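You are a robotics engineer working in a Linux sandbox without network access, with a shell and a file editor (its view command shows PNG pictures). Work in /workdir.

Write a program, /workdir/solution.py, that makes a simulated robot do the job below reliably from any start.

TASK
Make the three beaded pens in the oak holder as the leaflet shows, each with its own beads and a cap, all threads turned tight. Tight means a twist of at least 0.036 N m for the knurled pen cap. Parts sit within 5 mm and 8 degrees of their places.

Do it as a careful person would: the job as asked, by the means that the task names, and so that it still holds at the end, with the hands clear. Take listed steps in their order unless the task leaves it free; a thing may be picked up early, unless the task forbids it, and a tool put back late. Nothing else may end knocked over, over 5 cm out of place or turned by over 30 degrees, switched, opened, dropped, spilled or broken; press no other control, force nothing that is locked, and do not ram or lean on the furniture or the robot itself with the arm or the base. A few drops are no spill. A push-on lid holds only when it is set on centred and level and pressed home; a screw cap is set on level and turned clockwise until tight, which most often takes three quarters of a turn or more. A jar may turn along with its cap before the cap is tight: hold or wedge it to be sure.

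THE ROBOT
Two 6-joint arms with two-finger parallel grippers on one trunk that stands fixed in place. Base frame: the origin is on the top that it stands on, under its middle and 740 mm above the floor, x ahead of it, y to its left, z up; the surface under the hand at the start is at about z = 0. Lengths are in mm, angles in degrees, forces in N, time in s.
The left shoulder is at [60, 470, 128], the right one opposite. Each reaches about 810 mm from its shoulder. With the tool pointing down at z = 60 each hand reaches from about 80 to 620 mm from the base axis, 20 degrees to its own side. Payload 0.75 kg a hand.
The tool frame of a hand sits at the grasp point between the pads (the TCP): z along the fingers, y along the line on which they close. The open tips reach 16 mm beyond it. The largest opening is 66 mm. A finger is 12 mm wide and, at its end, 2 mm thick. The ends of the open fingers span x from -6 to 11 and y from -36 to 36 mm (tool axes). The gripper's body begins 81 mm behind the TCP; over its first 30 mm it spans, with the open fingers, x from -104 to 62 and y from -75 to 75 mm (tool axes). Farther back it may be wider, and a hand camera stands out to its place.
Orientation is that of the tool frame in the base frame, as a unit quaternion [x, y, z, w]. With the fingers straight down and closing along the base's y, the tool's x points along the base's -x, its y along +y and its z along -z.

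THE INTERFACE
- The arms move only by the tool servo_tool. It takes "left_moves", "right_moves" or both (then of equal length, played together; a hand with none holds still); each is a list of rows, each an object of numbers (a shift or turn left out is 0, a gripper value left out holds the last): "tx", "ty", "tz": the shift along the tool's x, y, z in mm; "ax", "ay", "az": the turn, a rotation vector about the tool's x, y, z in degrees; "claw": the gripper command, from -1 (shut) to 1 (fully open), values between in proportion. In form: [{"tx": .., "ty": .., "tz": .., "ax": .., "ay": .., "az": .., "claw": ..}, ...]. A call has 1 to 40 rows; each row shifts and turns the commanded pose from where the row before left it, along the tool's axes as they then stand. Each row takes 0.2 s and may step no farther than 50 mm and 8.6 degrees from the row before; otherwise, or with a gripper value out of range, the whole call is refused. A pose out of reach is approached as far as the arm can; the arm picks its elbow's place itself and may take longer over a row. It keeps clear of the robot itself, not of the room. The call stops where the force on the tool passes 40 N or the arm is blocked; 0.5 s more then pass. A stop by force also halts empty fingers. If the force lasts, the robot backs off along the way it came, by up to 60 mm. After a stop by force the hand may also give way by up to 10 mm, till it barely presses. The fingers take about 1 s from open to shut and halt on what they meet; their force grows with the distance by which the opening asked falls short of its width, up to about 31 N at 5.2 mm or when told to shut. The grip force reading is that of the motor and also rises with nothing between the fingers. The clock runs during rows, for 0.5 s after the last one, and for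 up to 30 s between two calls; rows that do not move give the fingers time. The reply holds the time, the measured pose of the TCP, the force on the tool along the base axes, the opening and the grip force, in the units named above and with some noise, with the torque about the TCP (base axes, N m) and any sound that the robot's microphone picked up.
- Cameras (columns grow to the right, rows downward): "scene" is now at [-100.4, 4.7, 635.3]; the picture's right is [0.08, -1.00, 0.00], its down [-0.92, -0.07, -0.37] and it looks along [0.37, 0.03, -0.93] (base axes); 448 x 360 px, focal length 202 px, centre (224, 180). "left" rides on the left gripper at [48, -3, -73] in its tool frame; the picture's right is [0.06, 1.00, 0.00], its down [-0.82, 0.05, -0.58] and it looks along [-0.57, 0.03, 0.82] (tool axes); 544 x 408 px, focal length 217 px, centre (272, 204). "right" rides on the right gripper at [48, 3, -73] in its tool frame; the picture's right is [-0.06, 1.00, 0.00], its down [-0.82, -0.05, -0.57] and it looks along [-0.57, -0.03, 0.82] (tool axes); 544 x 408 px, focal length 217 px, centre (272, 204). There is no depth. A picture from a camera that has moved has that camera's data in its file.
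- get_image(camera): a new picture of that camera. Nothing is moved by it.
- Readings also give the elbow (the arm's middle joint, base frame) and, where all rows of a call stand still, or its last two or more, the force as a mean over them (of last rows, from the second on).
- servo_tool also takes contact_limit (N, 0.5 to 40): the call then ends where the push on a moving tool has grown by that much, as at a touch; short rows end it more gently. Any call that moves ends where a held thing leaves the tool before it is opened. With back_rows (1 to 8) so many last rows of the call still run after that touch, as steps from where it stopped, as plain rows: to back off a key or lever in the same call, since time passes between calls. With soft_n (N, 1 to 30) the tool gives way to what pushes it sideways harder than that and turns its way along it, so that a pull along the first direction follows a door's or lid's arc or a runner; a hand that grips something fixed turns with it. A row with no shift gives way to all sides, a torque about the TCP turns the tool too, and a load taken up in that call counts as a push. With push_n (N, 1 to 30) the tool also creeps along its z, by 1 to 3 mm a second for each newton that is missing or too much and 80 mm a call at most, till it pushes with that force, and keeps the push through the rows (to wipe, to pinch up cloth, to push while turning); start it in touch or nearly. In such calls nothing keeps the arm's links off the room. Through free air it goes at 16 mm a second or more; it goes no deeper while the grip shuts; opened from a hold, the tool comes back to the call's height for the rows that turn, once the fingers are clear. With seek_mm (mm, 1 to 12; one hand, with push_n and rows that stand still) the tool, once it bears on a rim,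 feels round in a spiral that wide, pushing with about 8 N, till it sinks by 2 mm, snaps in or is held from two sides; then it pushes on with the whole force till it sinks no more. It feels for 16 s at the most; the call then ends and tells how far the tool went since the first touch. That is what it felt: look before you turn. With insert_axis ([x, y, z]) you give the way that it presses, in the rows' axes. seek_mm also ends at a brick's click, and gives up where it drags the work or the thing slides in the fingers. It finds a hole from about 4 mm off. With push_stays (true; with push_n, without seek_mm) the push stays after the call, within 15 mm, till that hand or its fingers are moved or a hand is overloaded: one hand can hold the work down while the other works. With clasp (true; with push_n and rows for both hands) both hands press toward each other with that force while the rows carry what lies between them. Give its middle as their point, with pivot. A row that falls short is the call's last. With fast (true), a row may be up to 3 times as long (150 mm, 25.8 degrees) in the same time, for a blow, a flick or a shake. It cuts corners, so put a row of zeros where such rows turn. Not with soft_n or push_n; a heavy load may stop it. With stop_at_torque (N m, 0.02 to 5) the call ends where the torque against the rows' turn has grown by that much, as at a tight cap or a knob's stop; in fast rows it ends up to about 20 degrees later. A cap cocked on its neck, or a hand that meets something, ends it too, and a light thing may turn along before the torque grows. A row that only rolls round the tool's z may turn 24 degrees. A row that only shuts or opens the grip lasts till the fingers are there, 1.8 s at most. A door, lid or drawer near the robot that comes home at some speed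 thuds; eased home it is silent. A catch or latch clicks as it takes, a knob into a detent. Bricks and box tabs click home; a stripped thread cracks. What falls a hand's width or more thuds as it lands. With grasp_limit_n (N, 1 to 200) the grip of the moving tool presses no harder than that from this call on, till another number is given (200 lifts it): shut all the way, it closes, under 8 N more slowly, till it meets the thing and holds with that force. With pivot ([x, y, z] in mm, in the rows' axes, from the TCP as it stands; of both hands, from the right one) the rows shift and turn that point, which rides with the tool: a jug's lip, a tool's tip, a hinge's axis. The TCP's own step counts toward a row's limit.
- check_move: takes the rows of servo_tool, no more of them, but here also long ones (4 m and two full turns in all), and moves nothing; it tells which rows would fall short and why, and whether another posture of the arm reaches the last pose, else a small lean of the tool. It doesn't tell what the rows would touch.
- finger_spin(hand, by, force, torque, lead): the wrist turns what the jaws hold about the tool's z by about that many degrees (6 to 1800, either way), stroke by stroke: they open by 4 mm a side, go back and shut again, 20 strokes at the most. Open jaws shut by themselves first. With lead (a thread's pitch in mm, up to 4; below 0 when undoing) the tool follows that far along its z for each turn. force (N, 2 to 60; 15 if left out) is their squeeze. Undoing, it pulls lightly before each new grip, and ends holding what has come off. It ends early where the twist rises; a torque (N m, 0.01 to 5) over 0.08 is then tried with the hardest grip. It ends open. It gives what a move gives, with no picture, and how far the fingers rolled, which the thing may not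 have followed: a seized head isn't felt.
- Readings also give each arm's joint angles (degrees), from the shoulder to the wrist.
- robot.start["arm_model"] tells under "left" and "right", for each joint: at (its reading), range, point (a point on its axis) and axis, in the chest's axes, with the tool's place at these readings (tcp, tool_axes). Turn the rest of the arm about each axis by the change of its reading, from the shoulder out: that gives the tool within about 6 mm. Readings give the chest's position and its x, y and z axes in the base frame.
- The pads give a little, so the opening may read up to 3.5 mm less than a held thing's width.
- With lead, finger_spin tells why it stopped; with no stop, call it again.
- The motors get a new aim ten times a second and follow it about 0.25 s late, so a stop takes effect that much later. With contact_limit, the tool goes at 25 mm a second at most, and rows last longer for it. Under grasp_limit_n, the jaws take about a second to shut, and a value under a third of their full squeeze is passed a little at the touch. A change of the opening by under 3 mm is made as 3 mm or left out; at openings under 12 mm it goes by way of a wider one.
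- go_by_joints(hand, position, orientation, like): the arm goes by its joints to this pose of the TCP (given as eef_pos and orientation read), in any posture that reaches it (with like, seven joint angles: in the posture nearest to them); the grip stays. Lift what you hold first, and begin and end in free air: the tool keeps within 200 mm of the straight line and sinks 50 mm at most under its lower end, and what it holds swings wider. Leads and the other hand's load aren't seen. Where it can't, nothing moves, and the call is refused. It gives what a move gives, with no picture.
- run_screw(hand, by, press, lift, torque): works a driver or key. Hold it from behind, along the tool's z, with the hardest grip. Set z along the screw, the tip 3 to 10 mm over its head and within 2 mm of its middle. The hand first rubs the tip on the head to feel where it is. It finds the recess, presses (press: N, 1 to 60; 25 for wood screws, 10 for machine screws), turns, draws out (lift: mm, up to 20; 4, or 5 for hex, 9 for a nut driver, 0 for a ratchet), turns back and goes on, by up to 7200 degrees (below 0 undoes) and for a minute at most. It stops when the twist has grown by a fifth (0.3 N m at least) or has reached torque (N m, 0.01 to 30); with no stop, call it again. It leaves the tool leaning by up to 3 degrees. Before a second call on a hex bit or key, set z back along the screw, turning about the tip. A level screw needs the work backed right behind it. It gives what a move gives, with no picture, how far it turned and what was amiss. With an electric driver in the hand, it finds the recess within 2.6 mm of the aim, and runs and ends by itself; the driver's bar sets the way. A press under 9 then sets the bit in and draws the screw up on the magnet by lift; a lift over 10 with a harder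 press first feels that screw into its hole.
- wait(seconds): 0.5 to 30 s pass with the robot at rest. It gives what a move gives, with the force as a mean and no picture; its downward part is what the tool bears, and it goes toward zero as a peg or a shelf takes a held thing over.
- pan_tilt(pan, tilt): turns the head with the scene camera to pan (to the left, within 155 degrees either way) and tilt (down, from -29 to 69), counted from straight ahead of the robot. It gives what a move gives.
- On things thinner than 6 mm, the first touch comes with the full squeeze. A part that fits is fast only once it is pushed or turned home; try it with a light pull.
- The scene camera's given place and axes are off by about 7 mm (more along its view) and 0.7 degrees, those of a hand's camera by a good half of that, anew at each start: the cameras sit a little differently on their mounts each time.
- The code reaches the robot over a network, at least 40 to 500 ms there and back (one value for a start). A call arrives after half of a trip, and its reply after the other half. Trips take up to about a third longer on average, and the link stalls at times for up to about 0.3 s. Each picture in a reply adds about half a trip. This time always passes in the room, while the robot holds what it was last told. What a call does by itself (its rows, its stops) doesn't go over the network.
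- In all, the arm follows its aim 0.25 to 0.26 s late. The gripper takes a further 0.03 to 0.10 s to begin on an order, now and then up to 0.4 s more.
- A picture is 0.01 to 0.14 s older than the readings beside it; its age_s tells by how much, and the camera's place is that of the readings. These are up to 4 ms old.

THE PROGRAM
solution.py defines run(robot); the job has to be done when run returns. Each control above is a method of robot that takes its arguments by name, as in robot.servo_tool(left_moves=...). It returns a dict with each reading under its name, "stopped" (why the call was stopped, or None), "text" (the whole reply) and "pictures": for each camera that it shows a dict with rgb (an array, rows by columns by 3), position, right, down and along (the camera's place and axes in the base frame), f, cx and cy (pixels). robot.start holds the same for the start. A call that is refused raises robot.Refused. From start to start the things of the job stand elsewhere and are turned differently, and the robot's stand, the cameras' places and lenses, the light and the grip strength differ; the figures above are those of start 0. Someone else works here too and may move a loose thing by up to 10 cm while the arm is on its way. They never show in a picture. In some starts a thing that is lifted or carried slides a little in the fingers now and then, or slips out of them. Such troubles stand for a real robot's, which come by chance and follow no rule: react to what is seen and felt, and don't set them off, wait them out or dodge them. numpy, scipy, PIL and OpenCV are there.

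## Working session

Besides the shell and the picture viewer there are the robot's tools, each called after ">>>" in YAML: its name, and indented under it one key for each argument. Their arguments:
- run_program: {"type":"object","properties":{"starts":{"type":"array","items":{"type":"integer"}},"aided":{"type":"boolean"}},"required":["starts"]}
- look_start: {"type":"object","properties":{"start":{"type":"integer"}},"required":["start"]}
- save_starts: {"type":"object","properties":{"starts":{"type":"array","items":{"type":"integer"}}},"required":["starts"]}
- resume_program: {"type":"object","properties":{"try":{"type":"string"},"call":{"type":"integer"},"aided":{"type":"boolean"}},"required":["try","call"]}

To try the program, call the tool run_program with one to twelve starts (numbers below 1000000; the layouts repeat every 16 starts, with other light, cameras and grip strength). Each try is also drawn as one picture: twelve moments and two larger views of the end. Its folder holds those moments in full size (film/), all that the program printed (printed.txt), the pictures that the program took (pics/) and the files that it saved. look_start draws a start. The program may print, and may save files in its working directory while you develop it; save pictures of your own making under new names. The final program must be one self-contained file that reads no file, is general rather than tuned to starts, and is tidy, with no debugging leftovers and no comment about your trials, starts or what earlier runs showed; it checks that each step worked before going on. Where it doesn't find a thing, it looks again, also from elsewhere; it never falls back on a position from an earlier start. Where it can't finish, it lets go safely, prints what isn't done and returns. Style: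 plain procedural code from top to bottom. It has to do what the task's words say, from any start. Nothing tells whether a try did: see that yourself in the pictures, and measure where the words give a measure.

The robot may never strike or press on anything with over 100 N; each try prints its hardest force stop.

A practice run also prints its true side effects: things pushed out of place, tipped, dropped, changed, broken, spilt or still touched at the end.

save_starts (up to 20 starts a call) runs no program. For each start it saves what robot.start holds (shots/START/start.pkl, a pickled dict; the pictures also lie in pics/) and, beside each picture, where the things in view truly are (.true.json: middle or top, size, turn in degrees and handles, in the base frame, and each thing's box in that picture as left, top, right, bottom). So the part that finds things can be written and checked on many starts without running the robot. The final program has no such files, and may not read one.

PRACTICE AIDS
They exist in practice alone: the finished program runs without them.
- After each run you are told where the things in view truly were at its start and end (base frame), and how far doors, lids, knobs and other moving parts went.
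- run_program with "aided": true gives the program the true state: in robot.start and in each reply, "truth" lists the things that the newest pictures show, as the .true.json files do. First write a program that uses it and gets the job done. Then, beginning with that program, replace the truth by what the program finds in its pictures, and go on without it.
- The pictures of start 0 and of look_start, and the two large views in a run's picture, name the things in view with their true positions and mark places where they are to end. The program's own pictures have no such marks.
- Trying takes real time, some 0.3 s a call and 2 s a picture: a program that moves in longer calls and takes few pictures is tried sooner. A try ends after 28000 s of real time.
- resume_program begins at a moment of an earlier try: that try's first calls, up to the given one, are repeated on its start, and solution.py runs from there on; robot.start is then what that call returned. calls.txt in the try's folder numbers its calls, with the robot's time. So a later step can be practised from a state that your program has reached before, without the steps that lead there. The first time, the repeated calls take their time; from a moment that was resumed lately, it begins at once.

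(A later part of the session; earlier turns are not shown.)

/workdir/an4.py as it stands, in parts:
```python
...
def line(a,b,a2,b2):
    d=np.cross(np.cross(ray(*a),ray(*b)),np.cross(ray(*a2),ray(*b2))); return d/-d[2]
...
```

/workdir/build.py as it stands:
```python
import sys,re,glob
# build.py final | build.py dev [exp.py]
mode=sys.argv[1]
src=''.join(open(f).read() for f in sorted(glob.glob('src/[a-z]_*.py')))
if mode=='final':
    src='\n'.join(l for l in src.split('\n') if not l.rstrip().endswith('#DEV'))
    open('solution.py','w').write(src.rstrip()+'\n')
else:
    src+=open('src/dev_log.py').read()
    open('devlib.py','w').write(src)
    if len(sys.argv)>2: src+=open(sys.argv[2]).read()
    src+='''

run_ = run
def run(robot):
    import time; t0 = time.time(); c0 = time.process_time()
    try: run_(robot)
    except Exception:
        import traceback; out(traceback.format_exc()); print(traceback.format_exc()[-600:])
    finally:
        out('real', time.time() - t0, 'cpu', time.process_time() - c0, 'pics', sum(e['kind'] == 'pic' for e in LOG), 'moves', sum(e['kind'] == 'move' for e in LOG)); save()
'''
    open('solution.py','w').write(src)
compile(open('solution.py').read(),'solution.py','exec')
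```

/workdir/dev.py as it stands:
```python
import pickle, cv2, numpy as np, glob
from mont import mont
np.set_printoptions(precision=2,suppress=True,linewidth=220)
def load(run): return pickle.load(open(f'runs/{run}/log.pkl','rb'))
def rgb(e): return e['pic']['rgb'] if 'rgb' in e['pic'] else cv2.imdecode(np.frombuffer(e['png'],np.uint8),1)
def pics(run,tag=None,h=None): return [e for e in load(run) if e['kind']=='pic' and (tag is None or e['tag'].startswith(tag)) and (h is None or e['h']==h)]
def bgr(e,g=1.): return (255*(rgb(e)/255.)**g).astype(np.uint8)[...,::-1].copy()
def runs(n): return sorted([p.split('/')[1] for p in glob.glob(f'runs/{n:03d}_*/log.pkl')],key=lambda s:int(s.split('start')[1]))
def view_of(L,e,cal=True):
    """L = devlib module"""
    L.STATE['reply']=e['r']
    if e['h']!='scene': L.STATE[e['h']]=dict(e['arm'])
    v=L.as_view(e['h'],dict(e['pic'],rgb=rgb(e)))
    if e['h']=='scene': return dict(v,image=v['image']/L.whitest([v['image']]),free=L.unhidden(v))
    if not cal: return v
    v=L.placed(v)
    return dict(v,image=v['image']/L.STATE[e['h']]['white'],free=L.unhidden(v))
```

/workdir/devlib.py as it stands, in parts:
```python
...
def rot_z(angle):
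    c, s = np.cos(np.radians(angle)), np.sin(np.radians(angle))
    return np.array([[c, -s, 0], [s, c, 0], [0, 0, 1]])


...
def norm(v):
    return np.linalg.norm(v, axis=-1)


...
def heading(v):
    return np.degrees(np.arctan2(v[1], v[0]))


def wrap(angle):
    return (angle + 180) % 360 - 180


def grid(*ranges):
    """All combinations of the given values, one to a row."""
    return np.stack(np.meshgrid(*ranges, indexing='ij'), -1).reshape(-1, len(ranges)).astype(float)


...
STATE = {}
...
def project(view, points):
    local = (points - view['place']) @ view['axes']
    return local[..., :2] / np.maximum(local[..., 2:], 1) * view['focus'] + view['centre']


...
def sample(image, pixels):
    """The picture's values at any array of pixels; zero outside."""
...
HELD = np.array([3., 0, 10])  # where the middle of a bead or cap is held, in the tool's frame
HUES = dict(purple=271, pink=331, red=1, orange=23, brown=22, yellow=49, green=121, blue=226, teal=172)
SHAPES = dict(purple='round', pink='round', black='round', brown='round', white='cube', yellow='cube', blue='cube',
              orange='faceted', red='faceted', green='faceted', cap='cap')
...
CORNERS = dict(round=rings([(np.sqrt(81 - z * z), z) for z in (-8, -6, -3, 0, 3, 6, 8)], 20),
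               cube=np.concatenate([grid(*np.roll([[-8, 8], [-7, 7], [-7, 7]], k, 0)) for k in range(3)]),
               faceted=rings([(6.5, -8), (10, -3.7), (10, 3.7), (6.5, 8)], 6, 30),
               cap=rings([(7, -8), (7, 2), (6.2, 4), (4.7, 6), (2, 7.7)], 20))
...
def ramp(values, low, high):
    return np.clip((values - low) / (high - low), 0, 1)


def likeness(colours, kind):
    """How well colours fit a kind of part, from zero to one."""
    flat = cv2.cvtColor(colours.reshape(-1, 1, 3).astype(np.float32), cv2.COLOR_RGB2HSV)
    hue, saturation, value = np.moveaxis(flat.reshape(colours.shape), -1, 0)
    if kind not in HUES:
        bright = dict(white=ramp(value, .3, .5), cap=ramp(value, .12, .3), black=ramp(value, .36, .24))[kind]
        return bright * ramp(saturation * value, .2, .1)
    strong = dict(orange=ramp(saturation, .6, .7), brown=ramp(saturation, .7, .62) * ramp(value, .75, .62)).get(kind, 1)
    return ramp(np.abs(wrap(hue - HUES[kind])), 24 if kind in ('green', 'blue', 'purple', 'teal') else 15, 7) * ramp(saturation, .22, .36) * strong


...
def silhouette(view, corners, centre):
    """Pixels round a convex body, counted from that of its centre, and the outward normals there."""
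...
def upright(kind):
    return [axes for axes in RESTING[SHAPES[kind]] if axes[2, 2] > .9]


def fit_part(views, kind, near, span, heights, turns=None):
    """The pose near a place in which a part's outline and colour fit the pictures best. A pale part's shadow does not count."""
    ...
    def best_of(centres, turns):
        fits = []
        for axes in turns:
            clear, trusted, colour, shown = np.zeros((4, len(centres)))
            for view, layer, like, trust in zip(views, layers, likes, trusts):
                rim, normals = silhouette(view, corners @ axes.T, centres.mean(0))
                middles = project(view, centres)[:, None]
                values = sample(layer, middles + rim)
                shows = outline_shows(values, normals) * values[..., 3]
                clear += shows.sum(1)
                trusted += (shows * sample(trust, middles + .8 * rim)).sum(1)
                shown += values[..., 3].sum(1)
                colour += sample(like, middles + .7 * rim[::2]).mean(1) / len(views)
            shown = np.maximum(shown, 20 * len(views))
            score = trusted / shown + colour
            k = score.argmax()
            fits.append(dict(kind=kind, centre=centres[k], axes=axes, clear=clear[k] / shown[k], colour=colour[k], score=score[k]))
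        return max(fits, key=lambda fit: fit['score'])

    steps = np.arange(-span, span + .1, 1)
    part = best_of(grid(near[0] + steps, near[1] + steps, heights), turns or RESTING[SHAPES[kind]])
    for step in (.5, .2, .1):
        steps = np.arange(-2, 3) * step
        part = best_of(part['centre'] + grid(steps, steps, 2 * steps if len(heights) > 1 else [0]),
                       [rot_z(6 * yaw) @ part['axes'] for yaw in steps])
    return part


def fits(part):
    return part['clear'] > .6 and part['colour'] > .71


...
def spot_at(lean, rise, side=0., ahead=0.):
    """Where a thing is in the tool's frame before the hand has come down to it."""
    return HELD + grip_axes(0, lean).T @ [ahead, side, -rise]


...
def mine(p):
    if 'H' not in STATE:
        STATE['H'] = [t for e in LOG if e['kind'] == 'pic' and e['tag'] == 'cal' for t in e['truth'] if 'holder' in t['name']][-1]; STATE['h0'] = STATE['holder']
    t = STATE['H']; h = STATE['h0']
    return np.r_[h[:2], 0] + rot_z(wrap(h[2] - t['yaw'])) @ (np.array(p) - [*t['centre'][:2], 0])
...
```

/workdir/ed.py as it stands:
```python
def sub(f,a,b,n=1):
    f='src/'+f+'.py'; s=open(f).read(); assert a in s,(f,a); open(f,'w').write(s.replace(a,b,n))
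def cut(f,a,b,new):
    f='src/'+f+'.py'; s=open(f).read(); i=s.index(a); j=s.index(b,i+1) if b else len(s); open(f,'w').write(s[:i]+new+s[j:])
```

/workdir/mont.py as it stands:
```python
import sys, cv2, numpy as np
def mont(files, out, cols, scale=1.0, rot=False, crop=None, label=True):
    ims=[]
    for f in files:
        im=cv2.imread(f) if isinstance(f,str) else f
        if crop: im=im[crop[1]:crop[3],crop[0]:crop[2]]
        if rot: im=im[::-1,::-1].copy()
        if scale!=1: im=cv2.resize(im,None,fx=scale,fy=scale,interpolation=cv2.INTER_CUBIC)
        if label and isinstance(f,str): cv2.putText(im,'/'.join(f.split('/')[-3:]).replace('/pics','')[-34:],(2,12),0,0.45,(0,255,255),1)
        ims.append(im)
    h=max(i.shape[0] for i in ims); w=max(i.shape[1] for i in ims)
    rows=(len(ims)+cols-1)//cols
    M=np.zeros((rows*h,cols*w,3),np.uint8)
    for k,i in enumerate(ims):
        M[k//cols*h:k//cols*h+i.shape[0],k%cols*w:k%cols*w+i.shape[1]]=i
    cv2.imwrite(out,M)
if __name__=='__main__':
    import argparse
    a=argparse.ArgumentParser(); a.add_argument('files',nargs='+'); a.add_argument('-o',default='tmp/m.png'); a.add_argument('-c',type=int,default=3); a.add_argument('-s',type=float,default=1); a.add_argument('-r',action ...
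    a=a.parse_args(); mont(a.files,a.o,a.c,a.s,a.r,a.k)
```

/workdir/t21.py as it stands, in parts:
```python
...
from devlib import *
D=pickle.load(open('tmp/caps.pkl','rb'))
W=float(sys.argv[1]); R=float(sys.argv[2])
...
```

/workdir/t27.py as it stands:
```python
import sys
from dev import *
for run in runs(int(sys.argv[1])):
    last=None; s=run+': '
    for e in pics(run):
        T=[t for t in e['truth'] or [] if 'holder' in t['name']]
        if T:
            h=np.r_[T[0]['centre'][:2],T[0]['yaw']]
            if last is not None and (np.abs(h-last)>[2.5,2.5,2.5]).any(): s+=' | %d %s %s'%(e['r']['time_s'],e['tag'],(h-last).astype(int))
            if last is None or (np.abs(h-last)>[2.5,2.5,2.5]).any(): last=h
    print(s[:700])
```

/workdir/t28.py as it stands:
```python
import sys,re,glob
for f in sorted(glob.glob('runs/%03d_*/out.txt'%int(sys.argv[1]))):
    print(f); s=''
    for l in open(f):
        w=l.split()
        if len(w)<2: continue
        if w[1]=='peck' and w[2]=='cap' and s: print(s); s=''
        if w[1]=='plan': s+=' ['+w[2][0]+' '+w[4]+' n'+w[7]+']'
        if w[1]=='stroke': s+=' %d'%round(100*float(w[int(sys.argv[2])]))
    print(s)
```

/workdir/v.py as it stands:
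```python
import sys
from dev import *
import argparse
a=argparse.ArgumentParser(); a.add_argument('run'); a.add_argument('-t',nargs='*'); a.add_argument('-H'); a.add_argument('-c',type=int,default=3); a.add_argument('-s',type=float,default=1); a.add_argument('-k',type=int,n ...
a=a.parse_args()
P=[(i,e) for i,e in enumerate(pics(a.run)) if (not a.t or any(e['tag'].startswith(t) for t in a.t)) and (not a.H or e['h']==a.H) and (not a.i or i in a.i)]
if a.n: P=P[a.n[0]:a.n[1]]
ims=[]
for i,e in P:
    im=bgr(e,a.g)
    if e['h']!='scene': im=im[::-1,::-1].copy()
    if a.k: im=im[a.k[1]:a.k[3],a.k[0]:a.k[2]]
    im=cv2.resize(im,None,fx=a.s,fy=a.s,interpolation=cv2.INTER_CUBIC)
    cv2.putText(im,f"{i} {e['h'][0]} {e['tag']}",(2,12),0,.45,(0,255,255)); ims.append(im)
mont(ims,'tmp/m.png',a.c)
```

```bash
cd /workdir; cat t24.py; python - <<'E'
from dev import *
P=pics('035_start21')
for i,e in enumerate(P):
    if e['h']=='scene' or (e['tag']=='survey' and e['h']=='right' and i>100 and i<140): print(i,e['h'],e['tag'],np.round(e['pic']['position']))
E
grep -E "examine red|peaks" runs/035_start21/out.txt | awk '$1>560 && $1<730' | grep -E "examine" | cut -c1-200
```

```text
import devlib as L, numpy as np
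from devlib import *
for h in HANDS: STATE[h]=dict(zero=np.zeros(6),shift=np.zeros(3),load=np.zeros((0,3)))
STATE['blocks']={}; block('s',SHOULDER['left'],190,114)
for c in ([121,339,8.],[60+137*.8,470-137*.6,8]):
  c=np.array(c); inward=outward('left',c)+180
  print(c,inward)
  for lean in (45,38,29,20,10,0,-10,-20,-30,-40):
    row=[]
    for d in range(-180,180,15):
        axes=grip_axes(inward+d,lean); Q=[viewpoint('left',c,axes,s) for s in (HELD,HELD+[-8,0,25])]
        lw=min(map(leeway,Q)); cl=clearances('left',Q,32).min()
        row.append('%3d'%cl if lw>2.5 else '  .')
    print('%3d'%lean,''.join(x+' ' for x in row))
0 scene cal [-87.  -0. 647.]
124 right survey [ 168. -160.  286.]
125 right survey [ 269. -137.  288.]
126 right survey [ 364. -138.  278.]
127 right survey [ 454. -154.  280.]
128 right survey [ 477. -392.  280.]
129 right survey [ 370. -390.  284.]
130 right survey [ 272. -391.  284.]
131 right survey [ 176. -277.  286.]
 616.5 examine red [ 210.15 -437.7     7.6 ] clear 0.22 colour 0.0 [-0.72  0.39  0.57] 0.02 [0. 0. 1.] ('err', array([14.48, 79.91, -0.4 ]), 0)
```

```bash
cd /workdir; python v.py 035_start21 -i 0 129 130 131 -c 2 -s 1.4; grep -E "text:|stopped" runs/035_start2[69]/out.txt runs/035_start31/out.txt | cut -c1-200; awk '$1>2040 && $1<2135' runs/035_start26/out.txt | cut -c1-260 | grep -v arrive;  awk '$1>1640 && $1<1725' runs/035_start29/out.txt | cut -c1-260 | grep -v arrive; awk '$1>1540 && $1<1615' runs/035_start31/out.txt | cut -c1-260 | grep -v arrive
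```

```text
runs/035_start26/out.txt:2114.6    text: stopped in row 20 (right hand): the held thing left the tool; the commanded pose is now the measured one
runs/035_start26/out.txt:2127.5 TROUBLE in close_pen the right arm was stopped: stopped in row 20 (right hand): the held thing left the tool; the commanded pose is now the measured one
runs/035_start29/out.txt:1697.2    text: stopped in row 16 (left hand): the held thing left the tool; the commanded pose is now the measured one
runs/035_start29/out.txt:1711.4 TROUBLE in close_pen the left arm was stopped: stopped in row 16 (left hand): the held thing left the tool; the commanded pose is now the measured one
runs/035_start31/out.txt:1589.1    text: stopped in row 20 (left hand): the held thing left the tool; the commanded pose is now the measured one
runs/035_start31/out.txt:1602.3 TROUBLE in close_pen the left arm was stopped: stopped in row 20 (left hand): the held thing left the tool; the commanded pose is now the measured one
2042.0 stroke 1000 spot [ 1.87 -0.01 10.63] [ 2.33 -0.83  9.52] 13.3 9.9 [] 0.13
2063.7 stroke 1100 spot [ 1.44 -0.36 10.12] [ 1.84 -0.75  9.23] 13.3 9.9 [([213.0, 54.0, 76.0], -154.0, 1), ([214.0, 54.0, 149.0], 134.0, 1), ([258.0, 94.0, 23.0], -139.0, 0)] 0.13
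2081.2 stroke 1200 spot [2.24 0.48 9.73] [ 3.09 -1.08  8.72] 13.3 9.9 [([213.0, 54.0, 76.0], -155.0, 1), ([214.0, 54.0, 148.0], 34.0, 1), ([258.0, 94.0, 23.0], -139.0, 0)] 0.09
2098.4 stroke 1300 spot [ 2.85 -0.72  8.65] [ 3.66 -1.56  9.28] 13.0 9.9 [([213.0, 54.0, 76.0], -156.0, 1), ([214.0, 53.0, 148.0], -66.0, 1), ([258.0, 94.0, 23.0], -139.0, 0)] 0.21
2114.6    text: stopped in row 20 (right hand): the held thing left the tool; the commanded pose is now the measured one
2127.5 TROUBLE in close_pen the right arm was stopped: stopped in row 20 (right hand): the held thing left the tool; the commanded pose is now the measured one
1648.5 stroke 1000 spot [ 1.31  0.69 10.79] [ 1.6  -0.88 10.64] 13.0 9.8 [] 0.12
1664.9 stroke 1100 spot [ 0.69  0.58 11.57] [ 1.21 -0.52 11.84] 13.0 9.8 [([385.0, 61.0, 75.0], -100.0, 1), ([386.0, 61.0, 147.0], 137.0, 1), ([384.0, 61.0, 23.0], -37.0, 0)] 0.2
1681.4 stroke 1200 spot [1.66 0.21 9.58] [ 2.72 -1.47  9.73] 13.0 9.8 [([385.0, 61.0, 76.0], -100.0, 1), ([386.0, 61.0, 147.0], 38.0, 1), ([384.0, 61.0, 23.0], -37.0, 0)] 0.19
1697.2    text: stopped in row 16 (left hand): the held thing left the tool; the commanded pose is now the measured one
1711.4 TROUBLE in close_pen the left arm was stopped: stopped in row 16 (left hand): the held thing left the tool; the commanded pose is now the measured one
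1724.5 THREADED cap 0.88 0.99 [  0.7   1.4 146. ] ('err', array([0.14, 0.39, 0.  ]), 0)
1544.4 find holder [-0.03  0.48 -0.05] 75.0
1544.4 plan left lean 0.0 yaw 110.0 11 right [ 79.53  39.57  84.72 -81.28  58.95 117.38]
1571.1 cap [  2.2  -0.9 146. ] 0.89 0.98 ('err', array([0.48, 0.76, 0.  ]), 1)
1589.1    text: stopped in row 20 (left hand): the held thing left the tool; the commanded pose is now the measured one
1602.3 TROUBLE in close_pen the left arm was stopped: stopped in row 20 (left hand): the held thing left the tool; the commanded pose is now the measured one
```

View /workdir/tmp/m.png

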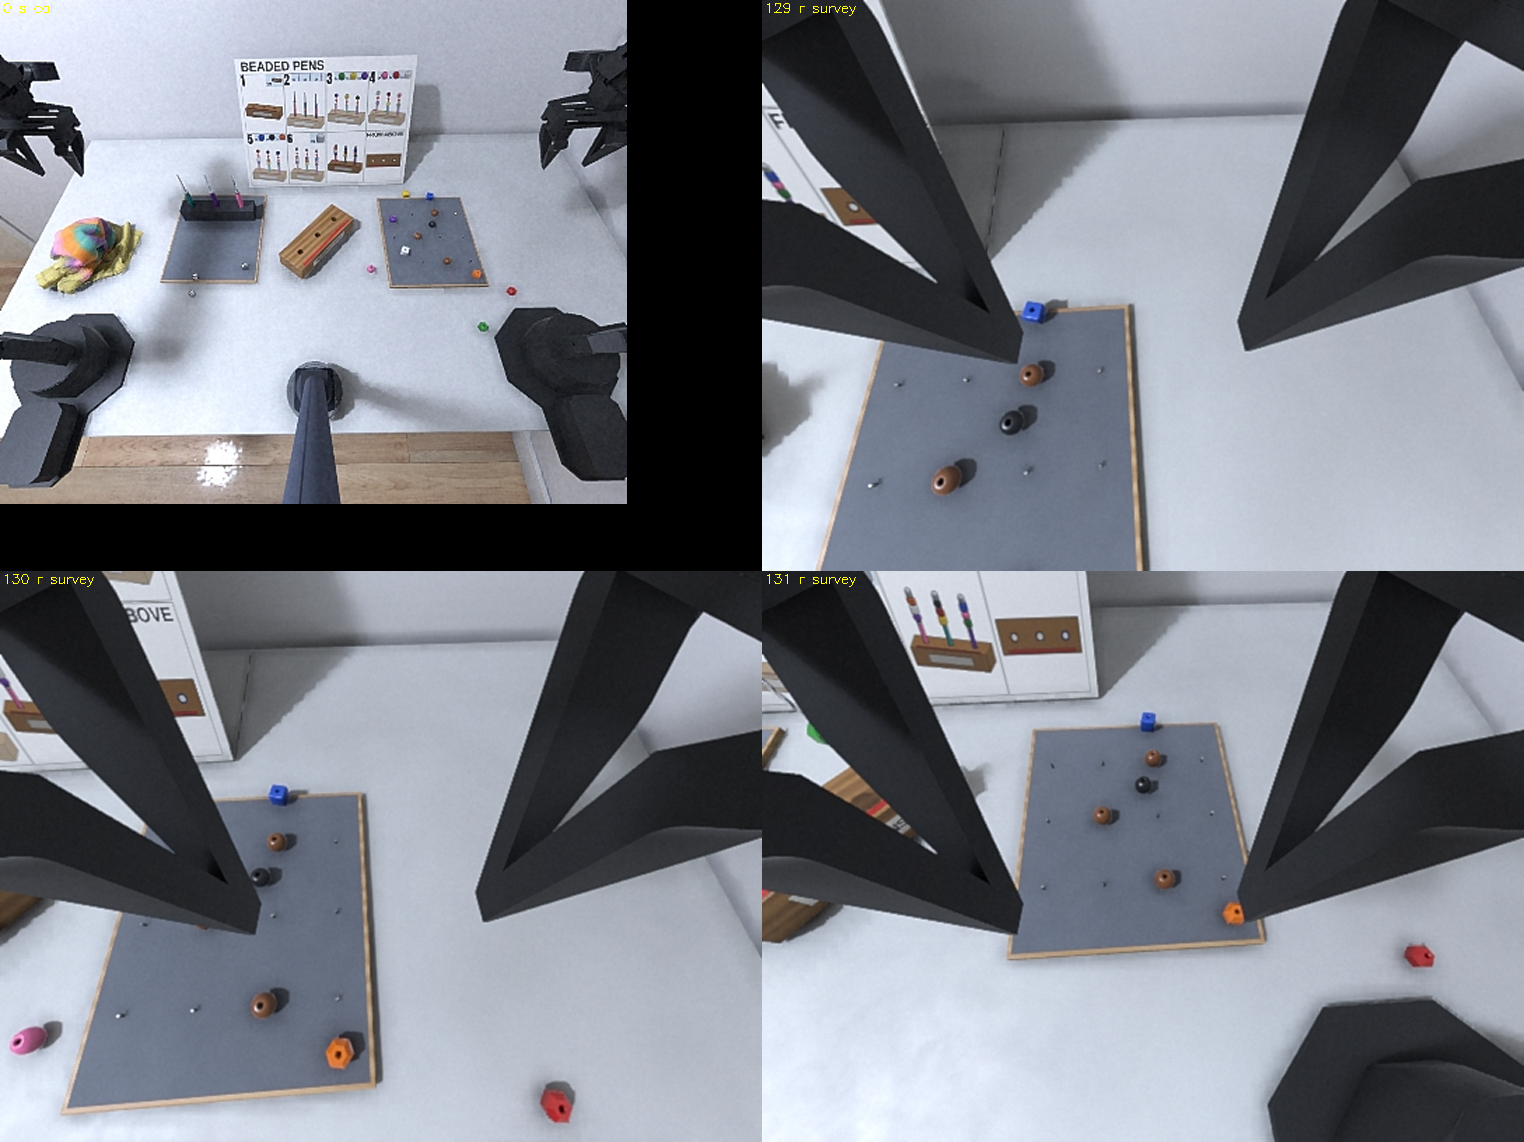

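```bash
cd /workdir; cat > t30.py <<'E'
from dev import *
import devlib as L
ims=[]
for run in runs(35):
    e=pics(run)[0]; v=view_of(L,e)
    g=L.grid(np.arange(800,-200,-4),np.arange(900,-900,-4),[0]).reshape(250,450,3)
    im=L.sample(bgr(e).astype(np.float32),L.project(v,g))
    im=np.clip(im,0,255).astype(np.uint8).copy()
    for y in (600,700,-600,-700): cv2.line(im,(int((900-y)/4),0),(int((900-y)/4),30),(0,0,255)); cv2.line(im,(int((900-y)/4),100),(int((900-y)/4),130),(0,0,255))
    cv2.putText(im,run,(200,12),0,.45,(0,0,255)); ims.append(im)
mont(ims,'tmp/m.png',3)
E
python t30.py
```

```text
(no output)
```

View /workdir/tmp/m.png

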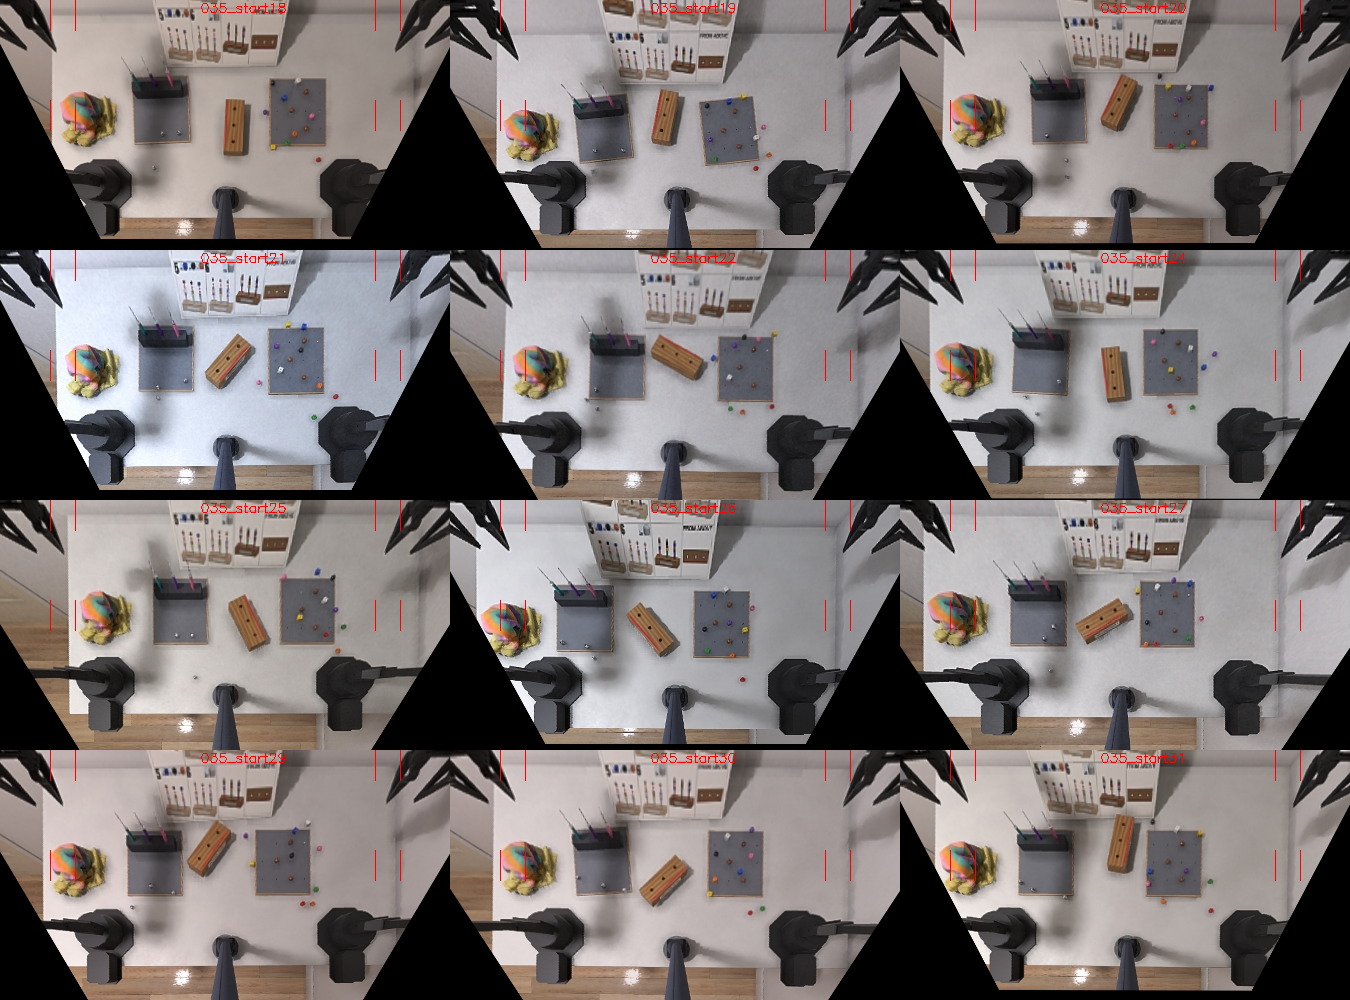

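```bash
cd /workdir; python t28.py 35 -1 | cut -c1-200; python t27.py 35 | cut -c1-200; ls runs/035_start22
```

```text
runs/035_start18/out.txt

runs/035_start19/out.txt
 [l 0.0 n11] 12 [l 0.0 n11] 8 7 6 10 13 12 12 10 12 22 22 21
 [l 0.0 n11] 11 13 8 12 13 13 11 9 10 10 19 25 21
 [l 0.0 n11] 11 13 13 12 10 13 10 10 10 7 21 22 22
runs/035_start20/out.txt
 [r -22.0 n11] [r -22.0 n11] [r -22.0 n11] 15 15 [r -22.0 n11] 16 15 14 13 16 13 14 17 25 24 31
 [l -8.0 n11] 15 14 11 8 9 14 15 14 11 12 19 25 25
 [l 0.0 n11] 8 11 9 11 12 9 12 11 11 11 23 23 21
runs/035_start21/out.txt

runs/035_start22/out.txt
 [r 8.0 n11] 13 16 10 10 15 14 13 15 12 15 21 28 23
 [r -8.0 n11] 17 18 13 18 13 15 15 12 18 18 20 28 25
 [l 0.0 n11] 12 9 10 15 9 11 16 15 7 11 13 21 21
runs/035_start24/out.txt

runs/035_start25/out.txt
 [r 0.0 n11] 13 13 14 11 15 9 10 9 13 13 22 23 24
 [r 0.0 n11] 10 9 10 10 10 9 13 7 13 10 21 27 25
 [r 0.0 n11] 7 7 8 8 10 8 7 9 9 8 20 23 16
runs/035_start26/out.txt
 [l 0.0 n11] 9 13 17 16 15 11 12 11 15 13 23 20 22
 [l 0.0 n11] 12 15 15 13 12 15 13 13 11 11 15 16 25 21
 [r 0.0 n11] 13 6 8 13 11 10 6 11 12 13 13 9 21 [r 0.0 n11] 15 23
runs/035_start27/out.txt
 [l 8.0 n11] 10 13 12 15 13 11 11 11 15 14 21 19 25
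 [l 0.0 n11] 10 12 10 12 14 10 11 8 10 11 15 22 16 18
 [l 0.0 n11] 10 12 11 8 12 13 10 13 11 12 18 24 22
runs/035_start29/out.txt
 [l 8.0 n11] 13 13 13 12 13 16 13 15 13 11 19 26 22
 [l 0.0 n11] 15 11 13 13 15 14 17 14 15 12 20 19 [l 0.0 n11] 21 20 13 28 26
 [l -22.0 n9] 16 14 21 22 16 21 20 18 19 18 18 13 18 28 21 26 26
runs/035_start30/out.txt
 [l 0.0 n11] 18 14 14 13 13 12 13 14 14 19 25 21 21
 [l 0.0 n11] 15 14 15 12 10 12 12 14 11 10 17 26 23
 [l 0.0 n11] 16 15 14 15 16 14 14 16 13 14 18 21 18 20 20 23 21 24
runs/035_start31/out.txt
 [l 0.0 n11] 11 13 16 13 7 16 11 13 13 12 16 19 19 15 28 14 19 19 16 16 [l 0.0 n11] [l 0.0 n11] 19 15 24 23
 [l -8.0 n11] 16 15 15 8 8 15 14 14 17 12 19 25 23
 [r -29.0 n8] 14 16 10 13 15 [r -29.0 n8] 13 15 11 10 13 12 16 13 15 16 20 19 22 20
035_start18: 
035_start19: 
035_start20: 
035_start21: 
035_start22: 
035_start24: 
035_start25: 
035_start26: 
035_start27: 
035_start29:  | 1961 is on cap [ 1  3 -1]
035_start30: 
035_start31: 
calls.txt
film
film.png
log.pkl
out.txt
pics
printed.txt
solution.py
```

```bash
cd /workdir; grep -E "left the tool|thud|does not hold" runs/0[23]*/out.txt | grep -v TROUBLE.*stopped | cut -c1-170; grep -v -E "peaks|found |rod terms|dip|in hand| rod \[|stroke " runs/035_start27/out.txt | awk '$1>1120 && $1<1300' | cut -c1-190 | grep -v -E "board (left|right)|^ *[0-9.]+ (pen |     |   \()|find holder"| head -20;  grep -v -E "found |rod terms|dip|in hand| rod \[|stroke " runs/035_start20/out.txt | awk '$1>500 && $1<680' | cut -c1-190 | grep -E "examine|TROUBLE"; grep -v -E "found |rod terms|dip|in hand| rod \[|stroke " runs/035_start31/out.txt | awk '$1>700 && $1<900' | cut -c1-190 | grep -E "examine|TROUBLE"
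```

```text
runs/030_start0/out.txt:1354.2    text: stopped in row 6 (left hand): the held thing left the tool; the commanded pose is now the measured one
runs/030_start3/out.txt:1761.0    text: stopped in row 26 (left hand): the held thing left the tool; the commanded pose is now the measured one
runs/033_start6/out.txt: 783.1    text: heard: thud, thud
runs/033_start7/out.txt:2612.4    text: stopped in row 19 (right hand): the held thing left the tool; the commanded pose is now the measured one
runs/035_start18/out.txt: 864.5    text: heard: thud, thud
runs/035_start19/out.txt:2259.7 TROUBLE in close_pen the left hand does not hold a cap part
runs/035_start24/out.txt: 618.9 TROUBLE in put_on the right hand does not hold a faceted part
runs/035_start24/out.txt: 768.8 TROUBLE in put_on the right hand does not hold a faceted part
runs/035_start24/out.txt:1008.9 TROUBLE in put_on the right hand does not hold a faceted part
runs/035_start24/out.txt:1147.2 TROUBLE in put_on the right hand does not hold a faceted part
runs/035_start24/out.txt:1323.4 TROUBLE in put_on the right hand does not hold a faceted part
runs/035_start26/out.txt:2114.6    text: stopped in row 20 (right hand): the held thing left the tool; the commanded pose is now the measured one
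runs/035_start27/out.txt:1160.5 TROUBLE in close_pen the left hand does not hold a cap part
runs/035_start29/out.txt:1697.2    text: stopped in row 16 (left hand): the held thing left the tool; the commanded pose is now the measured one
runs/035_start31/out.txt:1589.1    text: stopped in row 20 (left hand): the held thing left the tool; the commanded pose is now the measured one
1129.0 THREADED blue 1.03 1.0 [ -0.5   0.1 130. ] ('err', array([0.4 , 0.28, 0.  ]), 0)
1144.9 examine cap [417.05 249.1   49.8 ] clear 0.6 colour 1.0 [0.16 0.85 0.5 ] 0.0 [-1.   -0.07  0.  ] ('err', array([129.44, -19.31,  33.8 ]), 0)
1144.9    on pen block -4.2
1150.8 hover [ 3.2 -3.6  0. ] 0.45 0.61 grip [ 3.57  4.2  38.  ]
1155.6 arrive 2 [-0.46  0.55 -1.32]
1157.3 grip cap 0.0 height -1.63
1160.5 TROUBLE in close_pen the left hand does not hold a cap part
1169.7 THREADED cap 0.47 0.34 [ -1.8   2.5 146. ] ('err', array([ -17.48, -137.53,  130.  ]), 0)
1277.1 examine cap [287.25 268.65  18.4 ] clear 0.75 colour 0.99 [0.73 0.37 0.57] -0.02 [0. 0. 1.] ('err', array([-0.36,  0.24,  2.4 ]), 0)
1277.1    on left board 2.4
1280.5 hover [ 0.1 -0.5  0. ] 0.85 1.0 grip [  0.  165.8  29. ]
1283.2 arrive 1 [ 0.83 -0.09  0.75]
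1284.9 grip cap 12.9 height 0.64
 550.4 examine green [ 227.2  -229.85    6.  ] clear 0.45 colour 0.3 [-0.63 -0.59  0.5 ] 0.08 [0. 0. 1.] ('err', array([-83.83, -17.99, -10.  ]), 0)
 550.4 TROUBLE in put_on no green part was found
 675.6 examine green [ 310.65 -211.7    15.4 ] clear 1.0 colour 0.95 [0. 0. 1.] 0.73 [0. 0. 1.] ('err', array([-0.38,  0.16, -0.6 ]), 0)
 730.4 examine black [ 502.55 -101.1    14.2 ] clear 0.38 colour 0.33 [-0.23  0.44  0.87] 0.12 [0. 0. 1.] ('err', array([ 2.79, 54.72,  6.2 ]), 180)
 747.2 examine black [404.2 227.2  12. ] clear 0.56 colour 1.0 [0.49 0.51 0.71] 0.14 [0. 0. 1.] -
 748.2 TROUBLE in examine the left hand has no way to [106. 376.  12.]
 760.8 examine black [ 345.25 -161.65    7.2 ] clear 0.83 colour 0.7 [0.49 0.09 0.87] 0.25 [0. 0. 1.] ('err', array([-154.51,   -5.83,   -0.8 ]), 180)
 767.4 examine black [ 274.8 -217.     6.8] clear 0.83 colour 0.69 [0.67 0.24 0.71] 0.23 [0. 0. 1.] -
 767.4 TROUBLE in put_on no black part was found
 875.3 examine black [ 500.55 -154.95    9.4 ] clear 1.06 colour 1.0 [-0.16 -0.06  0.98] 0.28 [0. 0. 1.] ('err', array([0.79, 0.87, 1.4 ]), 180)
```

```bash
cd /workdir; ls -d runs/0[23]*/log.pkl | wc -l; ls -d runs/0[23]*/log.pkl | sed 's/runs.//; s/.log.pkl//' | tr '\n' ' '; python - <<'E'
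from dev import *
e=pics('035_start31','top black')[0]
for t in e['truth']: print(t)
print(e.keys())
E
```

```text
50
020_start12 020_start8 021_start1 021_start13 021_start15 021_start3 021_start5 021_start6 021_start7 022_start0 023_start0 024_start0 025_start0 026_start0 026_start13 027_start0 027_start13 028_start13 029_start13 030_start0 030_start1 030_start13 030_start15 030_start3 030_start4 031_start0 032_start9 033_start0 033_start1 033_start12 033_start3 033_start4 033_start5 033_start6 033_start7 033_start8 033_start9 034_start9 035_start18 035_start19 035_start20 035_start21 035_start22 035_start24 035_start25 035_start26 035_start27 035_start29 035_start30 035_start31 {'name': 'oak pen holder', 'centre': [403.0, 31.0, 23.0], 'size': [190.0, 70.0, 45.0], 'yaw': -10.0, 'tilt': 0, 'foot_top_z': [0.0, 45.0]}
{'name': 'pink pen blank', 'centre': [344.0, 41.0, 74.0], 'size': [12.0, 12.0, 138.0], 'yaw': 30.0, 'tilt': 0, 'foot_top_z': [5.0, 143.0]}
{'name': 'white cube bead', 'centre': [343.0, 41.0, 114.0], 'size': [16.0, 16.0, 16.0], 'yaw': -71.0, 'tilt': 0, 'foot_top_z': [106.0, 122.0]}
{'name': 'orange faceted bead', 'centre': [344.0, 41.0, 130.0], 'size': [20.0, 17.0, 16.0], 'yaw': 30.0, 'tilt': 0, 'foot_top_z': [122.0, 138.0]}
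{'name': 'teal pen blank', 'centre': [403.0, 31.0, 74.0], 'size': [12.0, 12.0, 138.0], 'yaw': -52.0, 'tilt': 0, 'foot_top_z': [5.0, 143.0]}
{'name': 'yellow cube bead', 'centre': [403.0, 31.0, 98.0], 'size': [16.0, 16.0, 16.0], 'yaw': -152.0, 'tilt': 0, 'foot_top_z': [90.0, 106.0]}
{'name': 'red faceted bead', 'centre': [403.0, 31.0, 114.0], 'size': [20.0, 17.0, 16.0], 'yaw': 139.0, 'tilt': 0, 'foot_top_z': [106.0, 122.0]}
{'name': 'black round bead', 'centre': [505.0, -121.0, 8.0], 'size': [18.0, 18.0, 16.0], 'yaw': 80.0, 'tilt': 180, 'foot_top_z': [0.0, 16.0]}
{'name': 'purple pen blank', 'centre': [462.0, 21.0, 74.0], 'size': [12.0, 12.0, 138.0], 'yaw': 113.0, 'tilt': 0, 'foot_top_z': [5.0, 143.0]}
{'name': 'green faceted bead', 'centre': [463.0, 21.0, 98.0], 'size': [20.0, 17.0, 16.0], 'yaw': -90.0, 'tilt': 0, 'foot_top_z': [90.0, 106.0]}
{'name': 'brown round bead', 'centre': [415.0, -205.0, 16.0], 'size': [18.0, 18.0, 16.0], 'yaw': -90.0, 'tilt': 0, 'foot_top_z': [8.0, 24.0]}
{'name': 'bead board', 'centre': [345.0, -178.0, 7.0], 'size': [220.0, 260.0, 14.0], 'yaw': -90.0, 'tilt': 0, 'foot_top_z': [0.0, 14.0]}
{'name': 'beaded pen leaflet', 'centre': [617.0, 114.0, 133.0], 'size': [420.0, 193.0, 265.0], 'yaw': -89.0, 'tilt': 0, 'foot_top_z': [0.0, 265.0]}
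{'name': 'pen blank board', 'centre': [344.0, 330.0, 23.0], 'size': [220.0, 260.0, 46.0], 'yaw': -90.0, 'tilt': 0, 'foot_top_z': [0.0, 46.0]}
{'name': 'yellow tie-dyed t-shirt', 'centre': [306.0, 621.0, 34.0], 'corners': [[210.0, 679.0, 36.0], [376.0, 523.0, 4.0], [405.0, 567.0, 7.0], [256.0, 735.0, 11.0]], 'top_z': 117.0, 'own_corners': [[386.0, 629.0, 2.0], [314.0, 618.0, 1.0], [257.0, 719.0, 1.0], [361.0, 545.0, 1.0]], 'lies_open': 0.2, 'neck': [218.0, 645.0, 8.0]}
dict_keys(['kind', 'h', 'pic', 'truth', 'tag', 'by', 'r', 'arm', 'holder', 'png'])
```

```bash
cd /workdir; cat > ds.py <<'E'
from dev import *
import devlib as L
from devlib import STATE
L.out=lambda *a: None
def frame(P):
    H=[t for e in P if e['tag']=='cal' and e['truth'] for t in e['truth'] if 'holder' in t['name']][-1]
    h=[e['holder'] for e in P if e.get('holder') is not None][0]
    d=L.wrap(h[2]-H['yaw'])
    return lambda p: np.r_[h[:2],0]+L.rot_z(d)@(np.array(p)-[*H['centre'][:2],0]), d
def triples(P,prefix,by=None):
    out=[];cur=[]
    for i,e in enumerate(P):
        ok=e['tag'].startswith(prefix) and (by is None or by in e['by']) and 'find_holder' not in e['by']
        if ok and (not cur or cur[-1][0]==i-1): cur.append((i,e))
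        else: cur=[(i,e)] if ok else []
        if len(cur)==3: out.append(cur); cur=[]
    return out
def kind_of(t):
    n=t['name']
    return 'cap' if n.endswith('cap') else n.split()[0] if n.endswith('bead') else None
ALL=runs(30)+runs(33)+runs(35)
E
cat > t31.py <<'E'
from ds import *
import sys
D=[]
for run in ALL[int(sys.argv[1])::2]:
    P=pics(run); mine,d=frame(P)
    for tri in triples(P,'top')+triples(P,'is on'):
        i,e=tri[2]; views=[view_of(L,x) for _,x in tri]
        pl,ax=views[2]['tool']; ison=e['tag'].startswith('is on')
        for t in e['truth']:
            k=kind_of(t)
            if k is None: continue
            c=mine(t['centre'])
            if ison:
                if k!=e['tag'].split()[-1] or np.linalg.norm(c-pl)>70 or c[2]<80: continue
            elif np.linalg.norm((c-pl)[:2])>50 or c[2]>30: continue
            part=L.fit_part(views,k,c,5,[c[2]],L.upright(k) if t['tilt']<10 or t['tilt']>170 else None)
            S=[]
            for v in views:
                rim,n=L.silhouette(v,L.CORNERS[L.SHAPES[k]]@part['axes'].T,part['centre']); m=L.project(v,part['centre'])
                px=np.array([m+f*rim[::2] for f in (.5,.7,.85)])
                S.append(np.concatenate([L.sample(v['image'],px),L.sample(v['free'],px)[...,None]],-1))
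            D.append(dict(run=run,i=i,kind=k,ison=ison,tilt=t['tilt'],S=np.array(S),clear=part['clear'],colour=part['colour'],off=part['centre']-c,target=k==e['tag'].split()[-1]))
pickle.dump(D,open(f'tmp/col{sys.argv[1]}.pkl','wb'))
E
time (python t31.py 0 & python t31.py 1; wait)
```

```text
real	0m49.300s
user	1m30.996s
sys	0m2.346s
```

```bash
cd /workdir; cat > t32.py <<'E'
from ds import *
D=sum([pickle.load(open(f'tmp/col{k}.pkl','rb')) for k in (0,1)],[])
K=list(L.SHAPES)
def hsv(c): return cv2.cvtColor(c.reshape(-1,1,3).astype(np.float32),cv2.COLOR_RGB2HSV)[:,0]
for k in K:
    for ison in (0,1):
        X=[d for d in D if d['kind']==k and d['ison']==ison and d['S'][...,3].mean()>.6]
        if not X: continue
        M=[]
        for d in X:
            s=d['S'][:,1:].reshape(-1,4); s=s[s[:,3]>.99,:3]
            M.append(hsv(np.median(s,0))[0])
        M=np.array(M); M[:,0]=L.wrap(M[:,0]-L.HUES.get(k,0))
        q=lambda a: np.percentile(a,[0,2,50,98,100]).round(2)
        print(f'{k:7s}{ison} n{len(X):3d} h',q(M[:,0]).round(),'s',q(M[:,1]),'v',q(M[:,2]),'clear',q([d['clear'] for d in X])[:3],'col',q([d['colour'] for d in X])[:3])
E
python t32.py
```

```text
purple 0 n 45 h [-2. -2.  0.  3.  3.] s [0.47 0.48 0.56 0.63 0.63] v [0.36 0.36 0.5  0.67 0.69] clear [0.81 0.84 0.91] col [0.74 0.89 1.  ]
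pink   0 n 26 h [2. 2. 5. 7. 7.] s [0.47 0.48 0.51 0.52 0.52] v [0.53 0.54 0.67 0.9  0.9 ] clear [0.75 0.75 1.01] col [0.88 0.91 0.99]
black  0 n 30 h [-126. -125.  -65.   25.   39.] s [0.02 0.02 0.04 0.06 0.07] v [0.13 0.13 0.18 0.21 0.22] clear [0.83 0.84 0.99] col [0.83 0.84 0.95]
black  1 n 25 h [-91. -91. -40.  12.  14.] s [0.01 0.02 0.05 0.07 0.08] v [0.21 0.21 0.23 0.26 0.26] clear [1.1  1.11 1.17] col [0.73 0.76 0.87]
brown  0 n 50 h [-4. -2. -0.  2.  2.] s [0.48 0.48 0.52 0.56 0.58] v [0.26 0.27 0.37 0.49 0.49] clear [0.72 0.74 0.9 ] col [0.62 0.63 0.93]
white  0 n 45 h [-136. -111.   35.  119.  122.] s [0.   0.   0.03 0.07 0.07] v [0.53 0.54 0.63 1.1  1.12] clear [0.92 0.94 1.2 ] col [0.79 0.85 0.97]
yellow 0 n 34 h [-3. -3. -2.  1.  1.] s [0.69 0.7  0.78 0.83 0.84] v [0.54 0.55 0.63 1.   1.05] clear [0.98 0.99 1.16] col [0.94 0.96 1.  ]
blue   0 n 37 h [-2. -2. -0.  2.  2.] s [0.6  0.62 0.66 0.73 0.74] v [0.44 0.45 0.49 0.87 0.92] clear [0.85 0.9  0.99] col [0.7  0.89 1.  ]
blue   1 n 23 h [-1. -1.  0.  2.  3.] s [0.59 0.61 0.67 0.7  0.7 ] v [0.84 0.84 0.91 0.99 1.  ] clear [0.96 0.97 1.03] col [0.94 0.96 1.  ]
orange 0 n 65 h [-4. -4. -1.  2.  2.] s [0.64 0.65 0.76 0.79 0.81] v [0.43 0.49 0.71 0.94 0.98] clear [0.83 0.83 1.05] col [0.54 0.56 0.95]
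orange 1 n 24 h [-2. -2.  0.  2.  2.] s [0.72 0.73 0.77 0.8  0.81] v [0.87 0.87 0.96 1.06 1.07] clear [0.85 0.85 0.94] col [0.81 0.85 0.95]
red    0 n 42 h [-3. -2. -1.  1.  1.] s [0.52 0.53 0.66 0.76 0.76] v [0.44 0.44 0.58 0.78 0.82] clear [0.88 0.89 1.04] col [0.67 0.67 1.  ]
green  0 n 28 h [-5. -5. -2.  2.  2.] s [0.43 0.43 0.5  0.57 0.57] v [0.32 0.33 0.41 0.61 0.62] clear [0.88 0.88 0.94] col [0.92 0.92 0.97]
cap    0 n120 h [-150. -136.  -26.   45.  138.] s [0.01 0.01 0.02 0.05 0.12] v [0.4  0.45 0.61 0.72 0.77] clear [0.52 0.57 0.85] col [0.7  0.82 1.  ]
cap    1 n145 h [-104.  -97.  -12.   20.   31.] s [0.01 0.01 0.02 0.06 0.06] v [0.6  0.61 0.69 0.76 0.77] clear [0.66 0.72 0.95] col [0.94 0.95 0.99]
```

```bash
cd /workdir; python - <<'E'
from ed import *
sub('d_parts',"return bright * ramp(saturation * value, .2, .1)","return bright * ramp(saturation * value / (value + .15), .24, .12)")
sub('d_parts',"orange=ramp(saturation, .6, .7), brown=ramp(saturation, .7, .62)","orange=ramp(saturation, .57, .67), brown=ramp(saturation, .67, .6)")
sub('d_parts',"pink=331","pink=334")
E
python build.py dev exp.py; cat > t33.py <<'E'
from ds import *
D=sum([pickle.load(open(f'tmp/col{k}.pkl','rb')) for k in (0,1)],[])
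K=list(L.SHAPES)
for k in K:
    X=[d for d in D if d['kind']==k and d['S'][...,3].mean()>.6]
    R={o:[] for o in K}
    for d in X:
        s=d['S'][:,1:].reshape(-1,4); s=s[s[:,3]>.99,:3]
        for o in K: R[o].append(np.percentile(L.likeness(s,o),[25,50,60]))
    print(f'{k:7s} own min',np.min(R[k],0),'2%',np.percentile(R[k],2,axis=0),{o:np.max(R[o],0).round(2).tolist() for o in K if o!=k and np.max(R[o])>.1})
E
python t33.py
```

```text
purple  own min [1. 1. 1.] 2% [1. 1. 1.] {}
pink    own min [1. 1. 1.] 2% [1. 1. 1.] {}
black   own min [0.53 0.81 0.93] 2% [0.62 0.9  0.95] {'cap': [0.64, 0.79, 0.88]}
brown   own min [0.96 1.   1.  ] 2% [0.96 1.   1.  ] {}
white   own min [0.33 1.   1.  ] 2% [0.82 1.   1.  ] {'cap': [1.0, 1.0, 1.0]}
yellow  own min [1. 1. 1.] 2% [1. 1. 1.] {}
blue    own min [0.87 1.   1.  ] 2% [0.97 1.   1.  ] {}
orange  own min [0.   0.48 0.77] 2% [0.   0.8  0.99] {}
red     own min [1. 1. 1.] 2% [1. 1. 1.] {}
green   own min [0.77 1.   1.  ] 2% [0.79 1.   1.  ] {}
cap     own min [0.81 1.   1.  ] 2% [0.98 1.   1.  ] {'black': [0.0, 0.0, 0.11], 'white': [1.0, 1.0, 1.0]}
```

```bash
cd /workdir; python - <<'E'
from ed import *
sub('d_parts',"""                       [rot_z(6 * yaw) @ part['axes'] for yaw in steps])
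    return part
""","""                       [rot_z(6 * yaw) @ part['axes'] for yaw in steps])
    inside = [sample(like, project(view, part['centre']) + .8 * silhouette(view, corners @ part['axes'].T, part['centre'])[0])
              for view, like in zip(views, likes)]
    return dict(part, colour=np.percentile(inside, 25 if kind == 'cap' else 60))
""")
sub('d_parts',"part['colour'] > .71","part['colour'] > .5")
sub('d_parts',"clear=clear[k] / shown[k], colour=colour[k], score","clear=clear[k] / shown[k], score")
E
python build.py dev exp.py; cat > t34.py <<'E'
from ds import *
import sys
ims=[];D=[]
for run in ALL+['031_start0']:
    P=pics(run); mine,d=frame(P)
    for tri in triples(P,'top cap'):
        i,e=tri[2]; views=[view_of(L,x) for _,x in tri]
        pl,ax=views[2]['tool']; near=pl+ax@L.spot_at(L.heading([-ax[2,2],ax[2,0]]),32)
        T=[t for t in e['truth'] if kind_of(t)=='cap' and np.linalg.norm((mine(t['centre'])-near)[:2])<15 and t['centre'][2]<60]
        D.append(dict(run=run,i=i,near=near,views=[dict(v,image=v['image'].astype(np.float16),free=v['free'].astype(np.uint8)) for v in views],t=T[0] if T else None,c=mine(T[0]['centre']) if T else None,d=d))
        v=views[2]; m=L.project(v,near).astype(int); im=np.clip(v['image'][m[1]-30:m[1]+30,m[0]-30:m[0]+30,::-1]*230,0,255).astype(np.uint8)
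        im=cv2.resize(im,None,fx=2,fy=2,interpolation=cv2.INTER_CUBIC); cv2.putText(im,f"{len(D)-1} {T[0]['tilt'] if T else '-'}",(2,12),0,.45,(0,0,255)); ims.append(im)
pickle.dump(D,open('tmp/caps.pkl','wb')); mont(ims,'tmp/m.png',13)
E
python t34.py
```

```text
Traceback (most recent call last):
  File "/workdir/t34.py", line 5, in <module>
    P=pics(run); mine,d=frame(P)
                        ~~~~~^^^
  File "/workdir/ds.py", line 6, in frame
    H=[t for e in P if e['tag']=='cal' and e['truth'] for t in e['truth'] if 'holder' in t['name']][-1]
      ~~~~~~~~~~~~~~~~~~~~~~~~~~~~~~~~~~~~~~~~~~~~~~~~~~~~~~~~~~~~~~~~~~~~~~~~~~~~~~~~~~~~~~~~~~~~~^^^^
IndexError: list index out of range
```

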